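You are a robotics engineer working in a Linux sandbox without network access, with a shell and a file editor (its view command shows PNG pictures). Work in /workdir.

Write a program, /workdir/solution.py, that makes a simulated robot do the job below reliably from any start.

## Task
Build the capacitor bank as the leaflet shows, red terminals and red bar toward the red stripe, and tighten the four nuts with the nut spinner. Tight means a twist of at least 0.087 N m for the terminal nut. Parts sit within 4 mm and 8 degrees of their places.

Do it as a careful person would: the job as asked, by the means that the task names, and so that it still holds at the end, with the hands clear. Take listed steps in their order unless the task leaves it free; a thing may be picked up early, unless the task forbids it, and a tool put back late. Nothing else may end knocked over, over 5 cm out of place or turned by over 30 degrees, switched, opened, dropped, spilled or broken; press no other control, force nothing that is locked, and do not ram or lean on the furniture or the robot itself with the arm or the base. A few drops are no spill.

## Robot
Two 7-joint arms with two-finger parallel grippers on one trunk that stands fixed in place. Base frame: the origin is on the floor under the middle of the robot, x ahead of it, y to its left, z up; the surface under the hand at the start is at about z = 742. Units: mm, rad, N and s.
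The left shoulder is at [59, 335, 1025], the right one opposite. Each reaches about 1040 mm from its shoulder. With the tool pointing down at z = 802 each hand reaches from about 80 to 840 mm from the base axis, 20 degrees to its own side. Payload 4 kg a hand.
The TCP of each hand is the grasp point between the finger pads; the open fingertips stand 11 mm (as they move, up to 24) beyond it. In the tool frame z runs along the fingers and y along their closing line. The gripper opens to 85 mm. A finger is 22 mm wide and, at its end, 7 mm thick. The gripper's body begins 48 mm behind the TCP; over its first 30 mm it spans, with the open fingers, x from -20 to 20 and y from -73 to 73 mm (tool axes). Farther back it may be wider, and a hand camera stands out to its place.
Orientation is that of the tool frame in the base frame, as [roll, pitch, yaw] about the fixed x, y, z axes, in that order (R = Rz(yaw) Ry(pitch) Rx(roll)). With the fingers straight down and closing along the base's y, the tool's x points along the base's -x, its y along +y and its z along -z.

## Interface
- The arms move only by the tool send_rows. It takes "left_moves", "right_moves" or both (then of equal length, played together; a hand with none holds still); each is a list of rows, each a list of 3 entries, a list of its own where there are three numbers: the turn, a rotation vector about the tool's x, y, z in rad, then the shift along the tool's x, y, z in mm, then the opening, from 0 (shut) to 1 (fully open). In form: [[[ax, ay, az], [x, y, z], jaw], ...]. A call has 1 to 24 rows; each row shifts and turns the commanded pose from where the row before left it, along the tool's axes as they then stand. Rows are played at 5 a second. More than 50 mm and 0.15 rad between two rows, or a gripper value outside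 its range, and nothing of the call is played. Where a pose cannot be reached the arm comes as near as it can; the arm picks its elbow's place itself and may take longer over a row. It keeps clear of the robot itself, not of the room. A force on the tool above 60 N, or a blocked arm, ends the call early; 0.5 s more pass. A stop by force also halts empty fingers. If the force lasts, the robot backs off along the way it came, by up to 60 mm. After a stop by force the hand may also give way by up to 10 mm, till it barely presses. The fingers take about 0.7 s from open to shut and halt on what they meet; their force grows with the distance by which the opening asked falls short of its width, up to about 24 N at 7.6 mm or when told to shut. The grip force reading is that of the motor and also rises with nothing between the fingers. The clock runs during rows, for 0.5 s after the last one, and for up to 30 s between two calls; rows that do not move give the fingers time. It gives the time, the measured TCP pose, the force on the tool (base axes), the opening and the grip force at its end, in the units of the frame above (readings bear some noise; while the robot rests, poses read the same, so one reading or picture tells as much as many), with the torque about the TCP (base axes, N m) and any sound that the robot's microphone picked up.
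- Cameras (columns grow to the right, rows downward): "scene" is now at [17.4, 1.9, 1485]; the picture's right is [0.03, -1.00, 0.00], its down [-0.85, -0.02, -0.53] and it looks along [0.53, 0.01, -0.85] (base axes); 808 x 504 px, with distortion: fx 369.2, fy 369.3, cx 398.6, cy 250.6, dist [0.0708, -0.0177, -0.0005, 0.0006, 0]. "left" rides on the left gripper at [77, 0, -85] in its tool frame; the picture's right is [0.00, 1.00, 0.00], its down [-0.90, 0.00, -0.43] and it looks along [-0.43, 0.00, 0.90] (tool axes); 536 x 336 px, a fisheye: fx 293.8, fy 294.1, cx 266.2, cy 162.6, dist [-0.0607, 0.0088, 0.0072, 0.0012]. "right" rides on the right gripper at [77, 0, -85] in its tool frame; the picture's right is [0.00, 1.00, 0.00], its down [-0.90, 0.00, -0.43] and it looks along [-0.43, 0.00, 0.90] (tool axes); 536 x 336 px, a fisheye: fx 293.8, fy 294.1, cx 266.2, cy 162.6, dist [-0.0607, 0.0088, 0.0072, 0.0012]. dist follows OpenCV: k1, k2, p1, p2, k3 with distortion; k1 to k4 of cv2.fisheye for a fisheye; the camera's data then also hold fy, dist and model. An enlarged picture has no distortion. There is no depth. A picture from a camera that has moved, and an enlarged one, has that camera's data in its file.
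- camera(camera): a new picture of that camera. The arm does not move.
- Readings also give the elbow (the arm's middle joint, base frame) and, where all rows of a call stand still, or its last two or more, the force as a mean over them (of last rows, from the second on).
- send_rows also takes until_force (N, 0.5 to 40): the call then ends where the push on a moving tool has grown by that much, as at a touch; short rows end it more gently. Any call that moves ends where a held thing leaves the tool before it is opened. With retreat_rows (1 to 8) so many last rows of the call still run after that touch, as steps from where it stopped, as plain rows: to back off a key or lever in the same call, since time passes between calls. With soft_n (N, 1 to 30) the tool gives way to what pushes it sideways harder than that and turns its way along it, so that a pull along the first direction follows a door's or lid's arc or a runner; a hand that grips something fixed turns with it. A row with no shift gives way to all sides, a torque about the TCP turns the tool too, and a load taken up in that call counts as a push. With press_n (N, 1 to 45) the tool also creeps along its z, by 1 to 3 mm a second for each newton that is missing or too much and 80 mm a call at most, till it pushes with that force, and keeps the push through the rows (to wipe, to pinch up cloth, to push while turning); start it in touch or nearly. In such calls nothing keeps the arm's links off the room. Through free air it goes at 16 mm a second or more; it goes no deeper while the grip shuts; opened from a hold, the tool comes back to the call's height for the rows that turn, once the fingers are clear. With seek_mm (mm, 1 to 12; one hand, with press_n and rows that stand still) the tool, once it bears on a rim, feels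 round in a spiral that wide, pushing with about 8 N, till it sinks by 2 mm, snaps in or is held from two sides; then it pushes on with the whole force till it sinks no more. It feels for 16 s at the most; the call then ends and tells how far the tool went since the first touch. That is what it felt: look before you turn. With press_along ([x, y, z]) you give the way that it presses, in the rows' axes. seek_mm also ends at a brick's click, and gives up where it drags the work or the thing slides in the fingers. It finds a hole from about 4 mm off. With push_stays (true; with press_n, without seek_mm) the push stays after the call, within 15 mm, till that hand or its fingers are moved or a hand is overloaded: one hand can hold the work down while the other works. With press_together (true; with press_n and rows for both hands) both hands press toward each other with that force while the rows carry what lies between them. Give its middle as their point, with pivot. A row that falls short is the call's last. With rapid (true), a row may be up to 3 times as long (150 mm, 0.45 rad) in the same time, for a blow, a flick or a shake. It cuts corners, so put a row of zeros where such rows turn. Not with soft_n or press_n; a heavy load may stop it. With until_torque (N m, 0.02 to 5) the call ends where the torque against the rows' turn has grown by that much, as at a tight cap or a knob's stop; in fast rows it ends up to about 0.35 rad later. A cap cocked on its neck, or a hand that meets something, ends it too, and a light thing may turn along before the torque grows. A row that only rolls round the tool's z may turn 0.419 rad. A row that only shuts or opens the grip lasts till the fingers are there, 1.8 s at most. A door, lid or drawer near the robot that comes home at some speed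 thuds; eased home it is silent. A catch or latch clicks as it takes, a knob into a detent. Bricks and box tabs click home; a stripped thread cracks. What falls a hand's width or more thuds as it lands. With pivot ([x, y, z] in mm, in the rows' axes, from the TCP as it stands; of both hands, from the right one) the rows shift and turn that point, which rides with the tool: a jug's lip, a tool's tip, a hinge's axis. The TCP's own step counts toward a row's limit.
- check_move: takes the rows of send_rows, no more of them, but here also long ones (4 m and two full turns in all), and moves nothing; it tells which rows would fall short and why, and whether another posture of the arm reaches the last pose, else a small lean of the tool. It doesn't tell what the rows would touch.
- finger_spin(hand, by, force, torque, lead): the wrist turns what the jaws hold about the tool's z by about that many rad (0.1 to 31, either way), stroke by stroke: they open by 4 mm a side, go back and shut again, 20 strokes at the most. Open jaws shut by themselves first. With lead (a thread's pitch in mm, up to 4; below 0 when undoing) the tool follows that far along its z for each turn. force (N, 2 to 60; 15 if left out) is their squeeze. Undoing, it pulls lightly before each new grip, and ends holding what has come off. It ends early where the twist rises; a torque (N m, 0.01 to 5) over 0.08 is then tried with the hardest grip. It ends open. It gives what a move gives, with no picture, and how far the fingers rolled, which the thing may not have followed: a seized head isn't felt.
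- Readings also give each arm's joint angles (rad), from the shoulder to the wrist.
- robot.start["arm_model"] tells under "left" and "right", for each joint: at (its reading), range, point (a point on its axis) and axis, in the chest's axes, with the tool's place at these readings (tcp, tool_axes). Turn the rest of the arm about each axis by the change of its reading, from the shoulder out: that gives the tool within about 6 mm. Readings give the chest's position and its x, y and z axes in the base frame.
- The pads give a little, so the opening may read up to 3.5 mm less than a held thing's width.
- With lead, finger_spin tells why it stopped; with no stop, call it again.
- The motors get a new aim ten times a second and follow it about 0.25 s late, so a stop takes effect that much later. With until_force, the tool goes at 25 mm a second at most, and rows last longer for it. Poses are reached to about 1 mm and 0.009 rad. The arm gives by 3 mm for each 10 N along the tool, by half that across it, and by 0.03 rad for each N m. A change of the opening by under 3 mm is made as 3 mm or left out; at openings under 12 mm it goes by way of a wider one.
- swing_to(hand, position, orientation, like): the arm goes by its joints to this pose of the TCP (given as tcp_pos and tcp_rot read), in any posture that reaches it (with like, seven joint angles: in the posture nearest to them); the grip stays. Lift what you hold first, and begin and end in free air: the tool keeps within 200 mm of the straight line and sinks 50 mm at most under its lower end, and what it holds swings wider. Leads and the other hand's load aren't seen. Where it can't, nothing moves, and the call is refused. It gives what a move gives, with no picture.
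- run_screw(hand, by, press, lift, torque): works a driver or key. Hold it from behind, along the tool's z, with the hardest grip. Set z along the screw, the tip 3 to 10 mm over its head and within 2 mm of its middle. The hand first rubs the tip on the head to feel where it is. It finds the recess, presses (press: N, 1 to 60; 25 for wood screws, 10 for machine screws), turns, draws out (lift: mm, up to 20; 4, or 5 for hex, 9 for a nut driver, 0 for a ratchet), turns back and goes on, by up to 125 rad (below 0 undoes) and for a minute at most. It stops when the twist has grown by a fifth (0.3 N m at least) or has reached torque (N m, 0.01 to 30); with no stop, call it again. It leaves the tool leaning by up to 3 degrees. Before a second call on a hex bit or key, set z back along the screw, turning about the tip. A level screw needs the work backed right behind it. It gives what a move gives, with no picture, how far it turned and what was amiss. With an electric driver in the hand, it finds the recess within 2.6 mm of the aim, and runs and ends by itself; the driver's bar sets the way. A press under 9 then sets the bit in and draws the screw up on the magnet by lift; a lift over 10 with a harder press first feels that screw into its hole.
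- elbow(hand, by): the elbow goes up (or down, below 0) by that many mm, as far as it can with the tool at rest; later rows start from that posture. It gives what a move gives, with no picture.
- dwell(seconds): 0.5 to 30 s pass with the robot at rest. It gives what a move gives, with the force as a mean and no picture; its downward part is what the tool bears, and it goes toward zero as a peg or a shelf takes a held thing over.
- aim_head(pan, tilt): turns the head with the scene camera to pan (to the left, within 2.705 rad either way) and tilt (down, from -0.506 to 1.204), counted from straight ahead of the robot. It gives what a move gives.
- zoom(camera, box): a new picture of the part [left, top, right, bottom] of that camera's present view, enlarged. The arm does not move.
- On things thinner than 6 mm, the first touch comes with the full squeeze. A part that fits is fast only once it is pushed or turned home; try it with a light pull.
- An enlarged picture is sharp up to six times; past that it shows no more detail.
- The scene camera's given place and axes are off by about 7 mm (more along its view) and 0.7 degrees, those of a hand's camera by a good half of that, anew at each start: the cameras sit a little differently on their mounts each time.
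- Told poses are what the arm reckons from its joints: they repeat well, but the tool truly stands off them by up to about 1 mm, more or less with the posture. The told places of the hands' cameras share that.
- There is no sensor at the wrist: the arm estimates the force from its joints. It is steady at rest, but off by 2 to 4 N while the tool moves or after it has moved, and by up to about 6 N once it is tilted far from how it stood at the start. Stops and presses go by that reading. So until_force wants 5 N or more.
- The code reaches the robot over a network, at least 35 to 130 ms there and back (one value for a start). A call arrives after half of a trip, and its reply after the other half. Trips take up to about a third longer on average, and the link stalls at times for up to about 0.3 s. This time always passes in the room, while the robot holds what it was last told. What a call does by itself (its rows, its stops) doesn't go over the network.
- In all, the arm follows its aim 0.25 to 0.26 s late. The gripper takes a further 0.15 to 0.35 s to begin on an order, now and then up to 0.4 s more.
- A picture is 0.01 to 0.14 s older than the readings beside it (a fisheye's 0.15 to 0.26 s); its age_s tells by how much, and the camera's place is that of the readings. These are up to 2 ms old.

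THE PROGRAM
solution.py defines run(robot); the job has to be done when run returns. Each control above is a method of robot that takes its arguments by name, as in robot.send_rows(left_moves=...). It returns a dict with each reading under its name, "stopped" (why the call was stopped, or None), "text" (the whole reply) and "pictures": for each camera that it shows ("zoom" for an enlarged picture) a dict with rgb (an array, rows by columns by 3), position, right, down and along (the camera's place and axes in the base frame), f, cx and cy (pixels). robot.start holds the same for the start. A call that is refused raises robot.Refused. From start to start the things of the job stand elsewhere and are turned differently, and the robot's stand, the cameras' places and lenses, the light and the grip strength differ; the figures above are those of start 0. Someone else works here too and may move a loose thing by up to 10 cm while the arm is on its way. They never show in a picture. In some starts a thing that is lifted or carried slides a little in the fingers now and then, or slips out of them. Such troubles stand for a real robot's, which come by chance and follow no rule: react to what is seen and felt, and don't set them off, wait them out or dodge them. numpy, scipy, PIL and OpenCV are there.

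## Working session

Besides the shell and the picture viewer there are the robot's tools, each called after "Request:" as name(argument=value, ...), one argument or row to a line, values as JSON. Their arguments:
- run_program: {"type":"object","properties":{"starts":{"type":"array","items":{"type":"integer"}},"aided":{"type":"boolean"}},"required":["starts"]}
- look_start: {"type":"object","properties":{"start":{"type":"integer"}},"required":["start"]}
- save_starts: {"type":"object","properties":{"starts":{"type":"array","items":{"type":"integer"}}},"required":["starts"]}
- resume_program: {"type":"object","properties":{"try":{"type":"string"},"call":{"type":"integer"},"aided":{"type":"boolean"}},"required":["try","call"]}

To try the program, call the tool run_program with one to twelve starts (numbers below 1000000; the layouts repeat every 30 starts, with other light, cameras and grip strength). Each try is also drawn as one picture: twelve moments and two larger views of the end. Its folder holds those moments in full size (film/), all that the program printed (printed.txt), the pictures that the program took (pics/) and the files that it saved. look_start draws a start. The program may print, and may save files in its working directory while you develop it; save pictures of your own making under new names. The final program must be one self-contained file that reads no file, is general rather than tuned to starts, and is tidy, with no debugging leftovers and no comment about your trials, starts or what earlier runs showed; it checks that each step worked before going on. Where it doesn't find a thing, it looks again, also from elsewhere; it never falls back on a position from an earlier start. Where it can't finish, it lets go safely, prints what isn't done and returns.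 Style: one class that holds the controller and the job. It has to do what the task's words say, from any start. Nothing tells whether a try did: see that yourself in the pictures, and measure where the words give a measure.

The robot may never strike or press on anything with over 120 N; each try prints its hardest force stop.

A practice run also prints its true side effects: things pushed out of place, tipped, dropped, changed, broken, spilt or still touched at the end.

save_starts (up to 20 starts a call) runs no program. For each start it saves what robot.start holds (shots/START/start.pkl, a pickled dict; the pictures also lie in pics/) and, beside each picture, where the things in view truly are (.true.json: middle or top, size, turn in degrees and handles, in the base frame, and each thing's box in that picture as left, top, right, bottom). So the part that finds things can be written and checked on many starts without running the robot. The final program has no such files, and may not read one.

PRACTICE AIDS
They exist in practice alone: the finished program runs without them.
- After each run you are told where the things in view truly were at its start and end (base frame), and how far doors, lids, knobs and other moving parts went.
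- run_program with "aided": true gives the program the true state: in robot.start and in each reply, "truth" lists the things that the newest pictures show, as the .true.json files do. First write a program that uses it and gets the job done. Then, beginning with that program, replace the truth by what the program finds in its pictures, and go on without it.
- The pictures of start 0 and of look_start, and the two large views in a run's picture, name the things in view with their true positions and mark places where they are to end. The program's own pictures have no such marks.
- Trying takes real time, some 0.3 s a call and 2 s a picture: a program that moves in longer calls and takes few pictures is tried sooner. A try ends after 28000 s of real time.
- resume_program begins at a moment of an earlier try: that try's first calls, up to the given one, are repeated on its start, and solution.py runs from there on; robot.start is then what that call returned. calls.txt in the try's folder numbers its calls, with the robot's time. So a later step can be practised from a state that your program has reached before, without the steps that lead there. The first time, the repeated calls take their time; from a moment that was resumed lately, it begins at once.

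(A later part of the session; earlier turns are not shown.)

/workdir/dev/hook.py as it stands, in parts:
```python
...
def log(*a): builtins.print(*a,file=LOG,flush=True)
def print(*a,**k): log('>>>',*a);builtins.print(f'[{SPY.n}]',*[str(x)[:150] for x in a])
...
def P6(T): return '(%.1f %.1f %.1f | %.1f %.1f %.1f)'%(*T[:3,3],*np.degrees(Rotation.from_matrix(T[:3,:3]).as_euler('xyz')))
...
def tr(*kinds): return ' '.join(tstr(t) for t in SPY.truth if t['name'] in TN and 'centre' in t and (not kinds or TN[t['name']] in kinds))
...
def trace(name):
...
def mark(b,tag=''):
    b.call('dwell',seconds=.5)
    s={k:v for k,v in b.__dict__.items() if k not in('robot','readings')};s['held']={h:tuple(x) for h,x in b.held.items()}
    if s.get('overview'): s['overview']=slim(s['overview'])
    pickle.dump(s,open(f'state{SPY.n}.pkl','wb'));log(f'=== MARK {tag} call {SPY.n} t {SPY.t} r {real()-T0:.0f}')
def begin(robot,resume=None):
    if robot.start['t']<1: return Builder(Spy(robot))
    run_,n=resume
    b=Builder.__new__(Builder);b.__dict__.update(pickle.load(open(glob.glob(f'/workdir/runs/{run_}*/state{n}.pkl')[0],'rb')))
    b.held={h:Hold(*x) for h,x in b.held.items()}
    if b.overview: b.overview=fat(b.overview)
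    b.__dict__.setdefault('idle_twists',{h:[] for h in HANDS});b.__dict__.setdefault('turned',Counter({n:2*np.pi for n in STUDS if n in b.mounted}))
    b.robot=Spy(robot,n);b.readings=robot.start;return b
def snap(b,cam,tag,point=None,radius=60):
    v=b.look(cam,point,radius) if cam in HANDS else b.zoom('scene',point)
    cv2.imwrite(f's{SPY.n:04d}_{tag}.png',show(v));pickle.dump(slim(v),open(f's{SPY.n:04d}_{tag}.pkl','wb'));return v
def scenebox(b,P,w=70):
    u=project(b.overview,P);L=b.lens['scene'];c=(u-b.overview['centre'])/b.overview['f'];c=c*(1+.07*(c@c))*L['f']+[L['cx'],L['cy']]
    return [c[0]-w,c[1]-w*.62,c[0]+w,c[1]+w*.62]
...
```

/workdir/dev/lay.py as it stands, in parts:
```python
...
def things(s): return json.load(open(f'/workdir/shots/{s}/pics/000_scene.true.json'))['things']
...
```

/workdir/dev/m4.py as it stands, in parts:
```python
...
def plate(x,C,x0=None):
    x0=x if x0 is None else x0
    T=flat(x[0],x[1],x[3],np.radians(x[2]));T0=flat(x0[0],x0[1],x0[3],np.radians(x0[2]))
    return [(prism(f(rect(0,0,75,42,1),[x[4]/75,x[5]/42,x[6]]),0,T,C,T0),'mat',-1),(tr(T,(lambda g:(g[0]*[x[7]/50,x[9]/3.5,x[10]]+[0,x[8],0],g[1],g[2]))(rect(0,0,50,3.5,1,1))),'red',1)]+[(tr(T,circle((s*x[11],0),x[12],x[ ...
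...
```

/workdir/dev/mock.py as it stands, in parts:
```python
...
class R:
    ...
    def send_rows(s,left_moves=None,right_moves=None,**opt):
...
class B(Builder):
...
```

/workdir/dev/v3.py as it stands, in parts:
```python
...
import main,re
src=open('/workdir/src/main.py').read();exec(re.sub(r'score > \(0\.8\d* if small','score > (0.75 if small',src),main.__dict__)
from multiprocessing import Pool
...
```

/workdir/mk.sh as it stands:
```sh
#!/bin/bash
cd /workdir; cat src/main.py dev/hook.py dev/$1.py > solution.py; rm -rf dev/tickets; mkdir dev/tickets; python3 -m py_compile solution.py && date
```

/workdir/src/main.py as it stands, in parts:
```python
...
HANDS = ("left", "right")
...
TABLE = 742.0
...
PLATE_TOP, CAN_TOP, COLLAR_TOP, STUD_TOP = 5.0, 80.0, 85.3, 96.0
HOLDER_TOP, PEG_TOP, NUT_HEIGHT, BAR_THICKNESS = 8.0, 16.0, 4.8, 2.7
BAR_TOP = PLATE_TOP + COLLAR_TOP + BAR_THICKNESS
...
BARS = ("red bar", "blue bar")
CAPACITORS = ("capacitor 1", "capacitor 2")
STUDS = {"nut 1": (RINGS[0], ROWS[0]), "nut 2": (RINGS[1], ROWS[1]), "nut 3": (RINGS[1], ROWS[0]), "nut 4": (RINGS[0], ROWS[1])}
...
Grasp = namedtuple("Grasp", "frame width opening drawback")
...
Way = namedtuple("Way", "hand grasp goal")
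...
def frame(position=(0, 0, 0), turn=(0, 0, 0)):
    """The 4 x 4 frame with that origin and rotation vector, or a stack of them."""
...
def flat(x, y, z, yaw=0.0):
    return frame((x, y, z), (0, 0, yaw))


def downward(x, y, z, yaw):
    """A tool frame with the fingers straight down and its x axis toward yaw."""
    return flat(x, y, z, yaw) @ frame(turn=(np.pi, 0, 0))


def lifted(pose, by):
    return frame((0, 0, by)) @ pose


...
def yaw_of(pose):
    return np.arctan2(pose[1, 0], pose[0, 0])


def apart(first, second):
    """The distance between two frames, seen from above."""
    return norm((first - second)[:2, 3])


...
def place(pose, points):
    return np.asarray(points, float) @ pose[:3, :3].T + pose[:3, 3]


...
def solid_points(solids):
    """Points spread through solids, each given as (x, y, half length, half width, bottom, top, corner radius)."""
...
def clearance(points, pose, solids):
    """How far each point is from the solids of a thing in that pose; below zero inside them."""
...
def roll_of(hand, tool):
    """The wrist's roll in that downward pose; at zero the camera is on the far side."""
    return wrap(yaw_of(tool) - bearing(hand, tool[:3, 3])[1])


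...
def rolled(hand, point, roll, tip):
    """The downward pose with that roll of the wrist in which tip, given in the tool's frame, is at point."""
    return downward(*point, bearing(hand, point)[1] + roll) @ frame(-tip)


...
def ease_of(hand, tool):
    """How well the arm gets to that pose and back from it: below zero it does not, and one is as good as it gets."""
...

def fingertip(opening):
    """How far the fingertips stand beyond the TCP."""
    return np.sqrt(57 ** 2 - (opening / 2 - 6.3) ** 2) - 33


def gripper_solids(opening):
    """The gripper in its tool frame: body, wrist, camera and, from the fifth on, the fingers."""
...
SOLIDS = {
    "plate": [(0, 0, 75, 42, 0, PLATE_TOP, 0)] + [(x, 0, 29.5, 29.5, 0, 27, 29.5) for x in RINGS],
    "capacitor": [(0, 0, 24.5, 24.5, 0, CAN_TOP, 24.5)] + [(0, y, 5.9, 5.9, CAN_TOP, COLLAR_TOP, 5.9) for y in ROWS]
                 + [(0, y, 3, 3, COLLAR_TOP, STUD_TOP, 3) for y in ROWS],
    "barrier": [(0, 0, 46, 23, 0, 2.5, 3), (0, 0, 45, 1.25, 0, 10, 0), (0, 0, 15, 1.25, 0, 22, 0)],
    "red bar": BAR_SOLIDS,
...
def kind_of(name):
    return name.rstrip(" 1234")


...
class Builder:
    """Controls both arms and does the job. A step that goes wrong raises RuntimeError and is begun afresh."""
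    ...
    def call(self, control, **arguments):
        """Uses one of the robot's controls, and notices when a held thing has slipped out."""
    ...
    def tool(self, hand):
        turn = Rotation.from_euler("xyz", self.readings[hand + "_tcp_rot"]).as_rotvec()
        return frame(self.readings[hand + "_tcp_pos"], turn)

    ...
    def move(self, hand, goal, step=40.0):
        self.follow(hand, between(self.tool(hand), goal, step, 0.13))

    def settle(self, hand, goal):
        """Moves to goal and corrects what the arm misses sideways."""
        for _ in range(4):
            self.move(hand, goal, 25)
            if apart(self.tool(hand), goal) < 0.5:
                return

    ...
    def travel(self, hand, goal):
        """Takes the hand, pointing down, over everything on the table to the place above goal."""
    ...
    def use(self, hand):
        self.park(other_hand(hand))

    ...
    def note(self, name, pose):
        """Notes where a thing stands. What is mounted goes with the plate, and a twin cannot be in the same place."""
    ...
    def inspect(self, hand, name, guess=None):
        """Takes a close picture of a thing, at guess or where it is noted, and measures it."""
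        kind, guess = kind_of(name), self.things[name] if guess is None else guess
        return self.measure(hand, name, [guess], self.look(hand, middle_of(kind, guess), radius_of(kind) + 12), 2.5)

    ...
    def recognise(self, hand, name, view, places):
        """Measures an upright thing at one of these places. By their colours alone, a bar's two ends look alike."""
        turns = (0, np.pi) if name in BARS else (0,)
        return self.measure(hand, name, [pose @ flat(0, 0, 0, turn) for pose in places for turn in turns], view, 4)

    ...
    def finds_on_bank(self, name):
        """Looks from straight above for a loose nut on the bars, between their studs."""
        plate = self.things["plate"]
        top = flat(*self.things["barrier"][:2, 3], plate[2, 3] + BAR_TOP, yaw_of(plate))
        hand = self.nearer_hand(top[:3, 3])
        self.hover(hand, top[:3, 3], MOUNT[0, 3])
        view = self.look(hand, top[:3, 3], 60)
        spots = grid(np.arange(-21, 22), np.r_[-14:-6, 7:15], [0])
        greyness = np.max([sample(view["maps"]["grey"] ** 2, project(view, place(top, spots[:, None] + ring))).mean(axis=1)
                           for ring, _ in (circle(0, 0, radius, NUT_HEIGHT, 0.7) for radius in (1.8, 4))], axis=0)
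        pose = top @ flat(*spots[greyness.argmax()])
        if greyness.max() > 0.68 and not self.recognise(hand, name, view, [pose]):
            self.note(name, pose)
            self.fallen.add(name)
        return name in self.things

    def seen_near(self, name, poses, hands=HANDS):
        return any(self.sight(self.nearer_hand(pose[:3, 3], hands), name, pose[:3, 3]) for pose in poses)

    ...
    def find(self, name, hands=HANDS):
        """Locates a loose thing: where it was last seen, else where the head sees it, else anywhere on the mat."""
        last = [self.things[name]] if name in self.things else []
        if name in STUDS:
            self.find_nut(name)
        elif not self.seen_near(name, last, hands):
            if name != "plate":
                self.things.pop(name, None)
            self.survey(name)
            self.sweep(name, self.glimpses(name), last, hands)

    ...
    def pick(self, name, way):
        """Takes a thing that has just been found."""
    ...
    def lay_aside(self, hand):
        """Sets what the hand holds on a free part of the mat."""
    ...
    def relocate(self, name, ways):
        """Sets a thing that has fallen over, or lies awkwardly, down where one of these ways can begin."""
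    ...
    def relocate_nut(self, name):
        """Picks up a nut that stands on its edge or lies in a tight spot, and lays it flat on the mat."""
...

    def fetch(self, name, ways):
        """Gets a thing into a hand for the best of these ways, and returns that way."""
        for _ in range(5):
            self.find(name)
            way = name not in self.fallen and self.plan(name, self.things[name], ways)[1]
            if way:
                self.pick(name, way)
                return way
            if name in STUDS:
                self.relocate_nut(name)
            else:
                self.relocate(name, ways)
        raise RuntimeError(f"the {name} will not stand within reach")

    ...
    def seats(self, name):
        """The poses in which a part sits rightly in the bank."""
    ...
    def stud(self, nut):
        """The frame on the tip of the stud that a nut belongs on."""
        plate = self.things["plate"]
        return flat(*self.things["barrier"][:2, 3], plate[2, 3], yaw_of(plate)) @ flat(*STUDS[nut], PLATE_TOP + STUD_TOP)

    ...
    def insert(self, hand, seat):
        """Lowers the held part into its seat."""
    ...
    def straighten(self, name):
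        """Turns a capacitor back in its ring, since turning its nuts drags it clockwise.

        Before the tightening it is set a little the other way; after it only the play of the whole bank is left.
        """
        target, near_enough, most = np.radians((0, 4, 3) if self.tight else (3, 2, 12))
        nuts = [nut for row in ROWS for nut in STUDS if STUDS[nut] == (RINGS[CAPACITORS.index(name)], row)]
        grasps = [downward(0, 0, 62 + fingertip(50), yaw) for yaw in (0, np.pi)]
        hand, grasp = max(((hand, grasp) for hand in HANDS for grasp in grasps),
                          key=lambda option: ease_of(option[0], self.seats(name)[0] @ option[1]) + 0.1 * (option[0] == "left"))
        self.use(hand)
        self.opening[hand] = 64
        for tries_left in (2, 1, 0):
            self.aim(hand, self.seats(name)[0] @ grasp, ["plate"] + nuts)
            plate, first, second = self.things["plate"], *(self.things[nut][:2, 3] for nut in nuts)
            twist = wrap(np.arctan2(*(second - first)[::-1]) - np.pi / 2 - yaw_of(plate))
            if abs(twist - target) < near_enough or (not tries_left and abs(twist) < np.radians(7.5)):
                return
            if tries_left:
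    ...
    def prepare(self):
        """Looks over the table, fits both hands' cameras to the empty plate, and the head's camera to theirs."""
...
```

```bash
cd /workdir && python3 - <<'E'
p='src/main.py';s=open(p).read()
def rep(a,b):
    global s
    assert s.count(a)==1,(s.count(a),a)
    s=s.replace(a,b)
rep('''def fingertip(opening):
''','''def easiest_across(pose, height):
    """The hand, and the tool's frame at that height in pose, with which it is easiest to close the fingers along the pose's y."""
    options = [(hand, downward(0, 0, height, yaw)) for hand in HANDS for yaw in (0, np.pi)]
    return max(options, key=lambda option: ease_of(option[0], pose @ option[1]) + 0.1 * (option[0] == "left"))


def fingertip(opening):
''')
rep('''        grasps = [downward(0, 0, 62 + fingertip(50), yaw) for yaw in (0, np.pi)]
        hand, grasp = max(((hand, grasp) for hand in HANDS for grasp in grasps),
                          key=lambda option: ease_of(option[0], self.seats(name)[0] @ option[1]) + 0.1 * (option[0] == "left"))
''','''        hand, grasp = easiest_across(self.seats(name)[0], 62 + fingertip(50))
''')
rep('''        pose = top @ flat(*spots[greyness.argmax()])
        if greyness.max() > 0.68 and not self.recognise(hand, name, view, [pose]):
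            self.note(name, pose)
''','''        if greyness.max() > 0.68:
            self.note(name, top @ flat(*spots[greyness.argmax()]))
''')
rep('''    def fetch(self, name, ways):
''','''    def take_off_bar(self, name):
        """Lays a nut that has fallen on a bar on the mat. It can only be pinched beside a free stud, so a finger first pushes it there."""
        spot = self.things[name]
        if min(STUDS, key=lambda nut: apart(self.stud(nut), spot)) in self.mounted:
            raise RuntimeError(f"the {name} lies on a bar, where the fingers cannot get at it")
        bar = min(BARS, key=lambda each: apart(self.things[each], spot))
        hand, across = easiest_across(self.things[bar], fingertip(16))
        self.use(hand)
        self.opening[hand] = 16
        self.aim(hand, self.things[bar] @ across, [bar])
        along = (inv(self.things[bar]) @ spot)[0, 3]
        end, behind = np.copysign(1, along), np.clip(abs(along) - 19, -16.4, -13.5)
        path = [self.things[bar] @ frame((end * x, y, z)) @ across
                for x, y, z in ((behind, -9, 35), (behind, -9, 15), (behind, -11.7, 15), (behind, -11.7, 4), (5.5, -11.7, 4))]
        self.travel(hand, path[0])
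        self.settle(hand, path[0])
        if any(self.approach(hand, pose, step=2) > 2 for pose in path[1:]):
            raise RuntimeError(f"the finger did not get behind the {name}")
        self.move(hand, lifted(self.tool(hand), 35), 10)
        self.things[name] = self.things[bar] @ flat(21.5 * end, 0, BAR_THICKNESS)
        self.pick(name, Way(hand, Grasp(frame((6 * end, 0, 2.4)) @ across, 10, 16, 0), None))
        self.lay_aside(hand)

    def fetch(self, name, ways):
''')
rep('''            if name in STUDS:
                self.relocate_nut(name)
            else:
                self.relocate(name, ways)
''','''            if name not in STUDS:
                self.relocate(name, ways)
            elif self.things[name][2, 3] > TABLE + CAN_TOP:
                self.take_off_bar(name)
            else:
                self.relocate_nut(name)
''')
open(p,'w').write(s)
E
cat > dev/x15.py <<'E'
for _n in('finds_on_bank','find_nut','relocate_nut','lay_aside'): trace(_n)
PLAN=[]
def sweep(self,name,hints,last,hands=HANDS,_s=Builder.sweep):
    if name in STUDS:
        if not self.seen_near(name,hints): raise RuntimeError('lost')
        return
    return _s(self,name,hints,last,hands)
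Builder.sweep=sweep
def bank(b,tag):
    b.call('aim_head',pan=0.0,tilt=1.0);snap(b,'scene',tag,scenebox(b,place(b.things['plate'],(0,0,90)),30))
_tob=Builder.take_off_bar
def take_off_bar(self,name):
    log(f'[{SPY.n}] TAKE_OFF_BAR',name,place(inv(self.things['plate']),self.things[name][:3,3]),tr('nut','plate'))
    ap=self.approach
    def approach(hand,goal,force=8.0,step=4.0):
        r=ap(hand,goal,force,step)
        if sys._getframe(1).f_code.co_name in('<genexpr>','pick'):
            log('      miss',P6(inv(goal)@self.tool(hand)),'in plate',place(inv(self.things['plate']),place(self.tool(hand),(0,0,24))),self.readings['stopped'])
            if place(self.tool(hand),(0,0,24))[2]<self.things['plate'][2,3]+BAR_TOP+9: snap(self,hand,'rake',place(self.tool(hand),(0,0,24)),35)
        return r
    self.approach=approach
    try: _tob(self,name);log('   TAKEN OFF')
    finally: del self.approach
Builder.take_off_bar=take_off_bar
_aim=Builder.aim
def aim(self,hand,goal,names):
    _aim(self,hand,goal,names)
    if list(names)!=['stud']: return
    nut=self.held[hand].name;top=self.things['stud'].copy();plate=self.things['plate']
    mine=[p for p in PLAN if p[0]==nut]
    if not mine:
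        st=max((goal@frame((-50,y,0)) for y in(70,-70)),key=lambda T:apart(T,plate))
        self.travel(hand,st);ok=self.inspect(hand,'stud')
        log('OBLIQUE',nut,hand,ok,place(inv(goal),self.things['stud'][:3,3])[:2]-place(inv(goal),top[:3,3])[:2],'station',place(inv(goal),self.tool(hand)[:3,3])[:2].round(),'top station over plate',place(inv(plate),(goal@frame((-70,0,0)))[:3,3])[:2].round())
        self.things['stud']=top;return
    p=mine[0];PLAN.remove(p);self.things.pop('stud')
    P=place(flat(*self.things['barrier'][:2,3],plate[2,3],yaw_of(plate)),(np.sign(STUDS[nut][0])*p[1],np.sign(STUDS[nut][1])*p[2],BAR_TOP+p[3]))
    T=rolled(hand,P,roll_of(hand,goal),self.held[hand].frame[:3,3])
    self.travel(hand,T);self.settle(hand,T);log(f'[{SPY.n}] PROVOKE',p)
    self.robot.send_rows(**{hand+'_moves':[[[0,0,0],[0,0,0],24/85]]*4+[[[0,0,0],[0,0,0],0]]*4})
    self.move(hand,lifted(T,20))
Builder.aim=aim
def run(robot):
    global LIMIT;LIMIT=2500
    sys.path.insert(0,'/workdir/dev');import lay
    t=robot.start['truth'];t=t.get('things',[]) if isinstance(t,dict) else t
    pl=lambda ts:np.array(next(x['centre'] for x in ts if 'plate' in x['name'])[:2])
    k=min(range(15),key=lambda s:norm(pl(lay.things(s))-pl(t)));rng=np.random.default_rng(k);log('layout',k)
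    try:
        b=begin(robot)
        if not(b.attempt(4,b.prepare) and all(b.attempt(8,b.install,n) for n in CAPACITORS+('barrier',)+BARS)): return
        PLAN[:]=[(n,round(rng.uniform(2,20)),round(rng.uniform(7,10) if i%2 else rng.uniform(3,15)),27 if i%2 else 35) for n in list(STUDS)[2*(k%2):] for i in range(2)];log(PLAN)
        for n in STUDS: print(n,b.attempt(5,b.start_nut,n))
    except Exception as e: log(traceback.format_exc());print('EXC',repr(e))
_attempt=Builder.attempt
def attempt(self,trials,step,*a):
    r=_attempt(self,trials,step,*a);mark(self,f'{step.__name__} {a} {r}');return r
Builder.attempt=attempt
E
cat dev/mock.py | head -150; cat dev/lay.py
```

```text
# kinematic mock of the world: exercises the job's logic, with slips and falls, without pictures
import sys,traceback,collections
sys.path[:0]=['/workdir/src','/workdir/dev']
import main,lay,warnings;warnings.simplefilter('ignore')
from main import *
KN={'capacitor clamp plate':'plate','brown stud capacitor':'capacitor','cream insulating barrier':'barrier','red bus bar':'red bar','blue bus bar':'blue bar','wooden peg holder':'holder','nut spinner':'spinner','capacitor bank leaflet':'leaflet'}
class Refused(Exception): pass
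class O:
    def __init__(s,kind,pose): s.kind=kind;s.pose=pose;s.fallen=False;s.on=False;s.gap=None
    k=property(lambda s:'fallen '*s.fallen+s.kind)
class R:
    Refused=Refused
    def __init__(s,layout,seed,slip,shake=0):
        s.rng=np.random.default_rng(seed);s.slip=slip;s.o=[];s.log=collections.Counter();s.t=0
        for t in lay.things(layout):
            if t['name'] in KN:
                k=KN[t['name']];T=flat(*t['centre'][:2],742,np.radians(t['yaw']))
                if k=='leaflet': T=T@flat(0,-96,0)
                elif k=='spinner': T=T@flat(-19.5,0,0)
                elif shake and k!='holder' and k!='plate': T=T@flat(0,0,0,s.rng.uniform(-3.14,3.14))
                elif shake and k=='plate': T=T@flat(0,0,0,s.rng.uniform(-3.14,3.14))
                s.o.append(O(k,T@lying(k)))
        s.plate=s.one('plate').pose;s.home=s.one('spinner').pose.copy()
        s.o+=[O('nut',s.one('holder').pose@flat(x,0,PEG_TOP,s.rng.uniform(0,6))) for x in PEGS]
        s.T={'left':downward(478,259,1083,np.pi),'right':downward(440,-135,1050,np.pi)};s.w={h:85. for h in HANDS};s.has={};s.n=0;s.tw=0;s.start=s.rd()
        L=dict(cx=266,cy=162,f=293,dist=[0],rgb=np.zeros((336,536,3)));s.start['pictures']=dict(left=L,right=L,scene=L)
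    def one(s,k): return next(o for o in s.o if o.kind==k)
    def rd(s,stop=None):
        s.n+=1;r={'stopped':stop}
        if s.n>12000: raise SystemError('endless')
        for h in HANDS:
            r[h+'_tcp_pos']=s.T[h][:3,3]+s.rng.normal(size=3)*.05;r[h+'_tcp_rot']=Rotation.from_matrix(s.T[h][:3,:3]).as_euler('xyz');r[h+'_width']=s.w[h];r[h+'_wrist_torque']=[0,0,s.tw+s.rng.normal()*.07]
        return r
    def seats(s,o):
        P=s.plate
        return {'capacitor':[P@flat(x,0,5) for x in RINGS],'barrier':[P@flat(0,0,85)],'red bar':[P@flat(0,-11,90.3)],'blue bar':[P@flat(0,11,90.3)],'nut':[P@flat(*xy,100) for xy in STUDS.values()]}.get(o.kind,[])
    def seat(s,o): return next((S for S in s.seats(o) if apart(S,o.pose)<2.5 and not o.fallen),None)
    def nut_under(s,o):
        tip=place(o.pose,SPINNER_TIP);return next((n for n in s.o if n.kind=='nut' and n.on and norm(n.pose[:2,3]-tip[:2])<2.2 and tip[2]<848),None)
    def depth(s,o):
        if o.kind=='spinner' and s.nut_under(o): return 835.2-place(o.pose,SPINNER_TIP)[2]
        if o.kind=='spinner' and norm(place(o.pose,SPINNER_TIP)[:2]-place(s.plate,(0,-16.2,0))[:2])<5: return 859.5-place(o.pose,SPINNER_TIP)[2]
        if o.kind=='spinner' and any(n.kind=='nut' and n.on and norm(n.pose[:2,3]-place(o.pose,SPINNER_TIP)[:2])<8 for n in s.o): return 841-place(o.pose,SPINNER_TIP)[2]
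        S=s.seat(o)
        return S[2,3]-o.pose[2,3] if S is not None else 742-place(o.pose,solid_points(SOLIDS[o.k]))[:,2].min()+(0 if o.kind!='spinner' else -3)
    def land(s,o,dropped):
        S=s.seat(o)
        if S is not None and (o.pose[2,3]-S[2,3]<4 or s.rng.random()<.5 and o.kind!='nut'):
            o.pose=flat(*S[:3,3],yaw_of(o.pose));o.on=True;o.gap=5 if o.gap is None else o.gap;return
        if o.fallen and not dropped: o.fallen=bool(abs(o.pose[2,2])>.95)
        elif dropped and o.kind!='spinner': o.fallen=s.rng.random()<.4
        p=o.pose[:2,3].copy();yaw=yaw_of(o.pose)+(s.rng.normal()*.5 if dropped else 0);sc=10 if dropped else 0
        for i in range(400):
            q=p+s.rng.normal(size=2)*(sc+i*.5);T=flat(*q,742,yaw)@lying(o.kind)
            if min(clearance(place(T,solid_points(SOLIDS[o.k])),x.pose,SOLIDS[x.k]).min() for x in s.o if x is not o and all(x is not y[0] for y in s.has.values()))>1: break
        if i and not dropped: s.log['put on something: '+o.kind]+=1
        o.pose=T
    def jaws(s,h,want):
        if h in s.has:
            if want>s.w[h]:
                o,rel=s.has.pop(h)
                if rel is not None and not any(x[0] is o for x in s.has.values()): s.land(o,False)
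                s.w[h]=want
            return
        if want<s.w[h]-3 and want<1:
            for o in s.o:
                if o.on:
                    if o.kind=='nut' and norm((o.pose-s.T[h])[:2,3])<4 and s.T[h][2,3]<875: s.has[h]=o,None;s.w[h]=10.1;return
                    if o.kind=='capacitor' and apart(o.pose,s.T[h])<4 and s.T[h][2,3]<850: s.has[h]=o,None;s.w[h]=50;return
                    continue
                for g in GRASPS.get(o.k,[])+MAKESHIFT_GRASPS.get(o.k,[])+(DRIVING_GRASPS if o.kind=='spinner' else []):
                    d=inv(o.pose@g.frame)@s.T[h]
                    if norm(d[:3,3])<4 and (norm(turn_of(d))<.15 or o.kind=='spinner' and abs(norm(turn_of(d))-np.pi)<.15): s.has[h]=o,inv(s.T[h])@o.pose;s.w[h]=g.width;return
        s.w[h]=want
    def put(s,h,T):
        old=s.T[h];s.T[h]=T;spin=wrap(yaw_of(old)-yaw_of(T))
        if h in s.has:
            o,rel=s.has[h]
            if rel is not None: o.pose=T@rel
            elif o.kind=='capacitor': s.turn_cap(o,-spin)
            n=o.kind=='spinner' and s.nut_under(o)
            if n and place(o.pose,SPINNER_TIP)[2]<838 and spin>0:
                n.gap-=spin/2/np.pi;s.tw=max(0,-n.gap*2*np.pi*.25);n.pose[2,3]=835+max(n.gap,0)
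                if s.tw>.1: s.turn_cap(min((c for c in s.o if c.kind=='capacitor'),key=lambda c:apart(c.pose,n.pose)),-.004)
            elif not n or spin<-.1: s.tw=0
    def turn_cap(s,c,a):
        D=c.pose@flat(0,0,0,a)@inv(c.pose)
        for o in s.o:
            if o.on and o.kind=='nut' and apart(o.pose,c.pose)<15: o.pose=D@o.pose
        c.pose=D@c.pose
    def check(s,h):
        T=s.T[h];who=' '.join(f.name for f in traceback.extract_stack() if f.filename.endswith('main.py') and f.name not in('work','attempt','call','play','follow','move'))
        if posture(h,T)[0]>734 or posture(h,T)[0]<240: s.log[f'span {who}']+=1
        P=place(T,solid_points(gripper_solids(s.w[h])))
        if P[:,2].min()<742: s.log['table '+who]+=1
        mine=s.has.get(h,[None])[0]
        for o in s.o:
            if o is not mine and 'hand_over' not in who and norm(o.pose[:2,3]-T[:2,3])<330 and clearance(P,o.pose,SOLIDS[o.k]).min()<-1: s.log[f'hit {o.k}: {who}']+=1
        g=other_hand(h)
        if clearance(P,s.T[g],gripper_solids(s.w[g])).min()<3: s.log['other hand '+who]+=1
    def slips(s,h):
        if h in s.has and s.has[h][1] is not None and len(s.has)==1 and s.rng.random()<s.slip*(.15 if s.has[h][0].kind=='spinner' else 1):
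            o,_=s.has.pop(h);s.land(o,True);s.w[h]=0;s.log['slip']+=1;return f'stopped in row 1 ({h} hand): the held thing left the tool'
    def send_rows(s,left_moves=None,right_moves=None,**opt):
        h,rows=('left',left_moves) if left_moves else('right',right_moves);assert 1<=len(rows)<=24
        stop=None;s.t+=.6+.2*len(rows)*(2 if opt else 1);C=s.T[h].copy()
        for i,(a,t,j) in enumerate(rows):
            assert norm(t)<=50 and 0<=j<=1 and(norm(a)<=.15 or norm(a[:2])<.02 and norm(t)<2 and norm(a)<.419),(a,t)
            s.jaws(h,j*85);C=C@frame(t,a);s.put(h,C)
            o,rel=s.has.get(h,(None,None))
            if rel is not None and len(s.has)==1:
                d=s.depth(o)
                if 'press_n' in opt and abs(d)<20 or 'until_force' in opt and d>0:
                    C=lifted(C,d);s.put(h,C)
                    if 'until_force' in opt: stop='touch';break
            if 'until_torque' in opt and s.tw>.15: stop='torque';break
            if i%3==0 or i==len(rows)-1: s.check(h)
            if not opt and norm(t)>2 and i==len(rows)//2:
                stop=s.slips(h)
                if stop: break
        return s.rd(stop)
    def swing_to(s,hand,position,orientation,like):
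        assert np.isfinite(like).all()
        s.t+=3;s.put(hand,frame(position,Rotation.from_euler('xyz',orientation).as_rotvec()));s.check(hand);return s.rd(s.slips(hand))
    def dwell(s,seconds): s.t+=seconds+.2;return s.rd()
    def aim_head(s,**a): s.t+=1;return s.rd()
CAM=frame((17,2,1485),Rotation.from_matrix(np.array([[0,-1,0],[-.85,0,-.53],[.53,0,-.85]]).T).as_rotvec())
class B(Builder):
    def zoom(s,camera,box):
        s.robot.log['pictures']+=1
        return dict(camera=CAM if camera=='scene' else s.tool(camera)@MOUNT,f=369,centre=(400,250),smooth=None,maps={'mat':np.ones((504,808),np.float32),'grey':np.zeros((504,808),np.float32)})
def search(view,kind,low,high,height,count=1,cell=2.):
    f=[(.9,frame((*r.rng.normal(size=2)*1.5,0))@o.pose) for o in r.o if o.k==kind and (o.pose[:2,3]>low).all() and (o.pose[:2,3]<high).all() and abs(o.pose[2,3]-lying(kind)[2,3]-height)<(7 if kind!='nut' else 3)]
    return (f+[(.1,flat(*low,height))]*count)[:count]
def locate(views,kind,guess,spread,wide,axes,blockers=()):
    cands=[o.pose for o in r.o if o.k==kind] if kind!='stud' else [c.pose@flat(0,y,96) for c in r.o if c.kind=='capacitor' and c.on for y in ROWS]
    sym={'nut':6,'stud':360,'barrier':2,'holder':2}.get(kind,1)
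    for P in cands:
        if norm((P-guess)[:3,3])<max(6,3*max(wide[:3])):
            if kind=='spinner': return (P if abs(guess[2,2])<.9 or wide[3] else flat(*P[:3,3],yaw_of(P))@frame(turn=(0,.038,0))),.95
            P=min((P@flat(0,0,0,2*np.pi*i/sym) for i in range(sym)),key=lambda Q:norm(turn_of(inv(guess)@Q)))
            if norm(turn_of(inv(guess)@P))<.6: return P.copy(),.95
    return guess,.3
main.rise_between=lambda *a:0;main.search=search;main.locate=locate;main.fit=lambda v,k,g,*a,**kw:(g,.9,np.eye(4))
if __name__=='__main__':
    slip=float(sys.argv[1]);shake=int(sys.argv[2])
    for seed in map(int,sys.argv[3:]):
        r=R(seed%15,seed,slip,shake);b=B(r);print('---',seed)
        main.print=lambda *a:None if 'slipped' in str(a) or 'is built' in str(a) else print(*a)
        try: b.work()
import json,numpy as np
SH={'L':np.array([59,335.]),'R':np.array([59,-335.])}
short={'capacitor clamp plate':'plate','brown stud capacitor':'cap','cream insulating barrier':'barr','red bus bar':'red','blue bus bar':'blue','wooden peg holder':'hold','nut spinner':'spin','capacitor bank leaflet':'leaf'}
def things(s): return json.load(open(f'/workdir/shots/{s}/pics/000_scene.true.json'))['things']
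if __name__=='__main__':
  for s in range(15):
    o=[]
    for t in things(s):
        if t['name'] in short:
            c=np.array(t['centre'][:2]);o.append(f"{short[t['name']]}({c[0]:.0f},{c[1]:.0f},{t['yaw']:.0f})L{np.linalg.norm(c-SH['L']):.0f}R{np.linalg.norm(c-SH['R']):.0f}")
    print(s,' '.join(o))
```

```bash
cd /workdir/dev && cat > w2.py <<'E'
import mock,main
from mock import *
for seed,x,y in((1,7,-8),(2,-3,9),(6,18,11)):
    r=mock.r=R(seed,seed,0,1);b=B(r)
    b.prepare()
    for n in CAPACITORS+('barrier',)+BARS: b.attempt(3,b.install,n)
    b.things['nut 1']=b.things['plate']@flat(x,y,BAR_TOP);b.fallen.add('nut 1')
    ap=b.approach
    def approach(h,g,force=8,step=4):
        o=ap(h,g,force,step);P=place(b.tool(h),solid_points(gripper_solids(16)))
        print(h,place(inv(b.things['plate']),place(g,(0,0,24))).round(1),{n:round(clearance(P,b.things[n],SOLIDS[kind_of(n)]).min(),1) for n in b.mounted});return o
    b.approach=approach
    try: b.take_off_bar('nut 1')
    except RuntimeError as e: print(e)
    print(r.log)
E
python3 w2.py; python3 -u mock.py 0.03 1 2 3 | tail; cd .. && ./mk.sh x15
```

```text
left [-13.5 -20.  105.3] {'capacitor 1': np.float64(5.6), 'capacitor 2': np.float64(22.4), 'barrier': np.float64(3.6), 'red bar': np.float64(3.1), 'blue bar': np.float64(14.4)}
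left [-13.5 -22.7 105.3] {'capacitor 1': np.float64(6.1), 'capacitor 2': np.float64(22.6), 'barrier': np.float64(4.4), 'red bar': np.float64(0.2), 'blue bar': np.float64(17.1)}
left [-13.5 -22.7  94.3] {'capacitor 1': np.float64(4.2), 'capacitor 2': np.float64(13.5), 'barrier': np.float64(0.9), 'red bar': np.float64(0.3), 'blue bar': np.float64(9.5)}
left [  5.5 -22.7  94.3] {'capacitor 1': np.float64(9.6), 'capacitor 2': np.float64(9.4), 'barrier': np.float64(1.0), 'red bar': np.float64(0.3), 'blue bar': np.float64(9.7)}
left [ 27.5 -11.   95.4] {'capacitor 1': np.float64(25.4), 'capacitor 2': np.float64(0.4), 'barrier': np.float64(1.8), 'red bar': np.float64(2.6), 'blue bar': np.float64(2.4)}
the fingers did not get hold of the nut 1
Counter({'pictures': 45, 'hit capacitor: take_off_bar pick grip': 2})
left [ 16.   20.  105.3] {'capacitor 1': np.float64(23.4), 'capacitor 2': np.float64(4.4), 'barrier': np.float64(3.8), 'red bar': np.float64(14.6), 'blue bar': np.float64(2.9)}
left [ 16.   22.7 105.3] {'capacitor 1': np.float64(23.7), 'capacitor 2': np.float64(4.8), 'barrier': np.float64(4.4), 'red bar': np.float64(17.0), 'blue bar': np.float64(0.3)}
left [16.  22.7 94.3] {'capacitor 1': np.float64(15.5), 'capacitor 2': np.float64(2.2), 'barrier': np.float64(0.9), 'red bar': np.float64(9.6), 'blue bar': np.float64(0.3)}
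left [-5.5 22.7 94.3] {'capacitor 1': np.float64(9.3), 'capacitor 2': np.float64(9.5), 'barrier': np.float64(1.1), 'red bar': np.float64(9.6), 'blue bar': np.float64(0.2)}
left [-27.5  11.   95.4] {'capacitor 1': np.float64(0.4), 'capacitor 2': np.float64(25.4), 'barrier': np.float64(1.8), 'red bar': np.float64(2.4), 'blue bar': np.float64(2.5)}
the fingers did not get hold of the nut 1
Counter({'pictures': 45, 'hit capacitor: take_off_bar pick grip': 2})
left [-13.5  20.  105.3] {'capacitor 1': np.float64(5.6), 'capacitor 2': np.float64(22.3), 'barrier': np.float64(3.8), 'red bar': np.float64(14.6), 'blue bar': np.float64(2.9)}
left [-13.5  22.7 105.3] {'capacitor 1': np.float64(6.2), 'capacitor 2': np.float64(22.6), 'barrier': np.float64(4.4), 'red bar': np.float64(17.0), 'blue bar': np.float64(0.3)}
left [-13.5  22.7  94.3] {'capacitor 1': np.float64(4.3), 'capacitor 2': np.float64(13.6), 'barrier': np.float64(0.9), 'red bar': np.float64(9.6), 'blue bar': np.float64(0.3)}
left [ 5.5 22.7 94.3] {'capacitor 1': np.float64(9.5), 'capacitor 2': np.float64(9.2), 'barrier': np.float64(0.9), 'red bar': np.float64(9.5), 'blue bar': np.float64(0.3)}
left [27.5 11.  95.4] {'capacitor 1': np.float64(25.3), 'capacitor 2': np.float64(0.3), 'barrier': np.float64(1.7), 'red bar': np.float64(2.3), 'blue bar': np.float64(2.4)}
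the fingers did not get hold of the nut 1
Counter({'pictures': 45, 'hit capacitor: take_off_bar pick grip': 2})
Tightened nut 2 with 0.26 N m.
Tightened nut 3 with 0.35 N m.
Tightened nut 4 with 0.24 N m.
calls 971 t 1936 on 9 gaps [-0.18, -0.18, -0.23, -0.18] spinner 0 caps [-3, -4] {'pictures': 217, 'slip': 3}
--- 3
Tightened nut 1 with 0.23 N m.
Tightened nut 2 with 0.26 N m.
Tightened nut 3 with 0.23 N m.
Tightened nut 4 with 0.22 N m.
calls 1213 t 2442 on 9 gaps [-0.18, -0.18, -0.18, -0.18] spinner 0 caps [-3, -3] {'pictures': 256, 'slip': 8, 'span install fetch relocate put_down let_go': 1}
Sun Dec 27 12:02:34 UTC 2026
```

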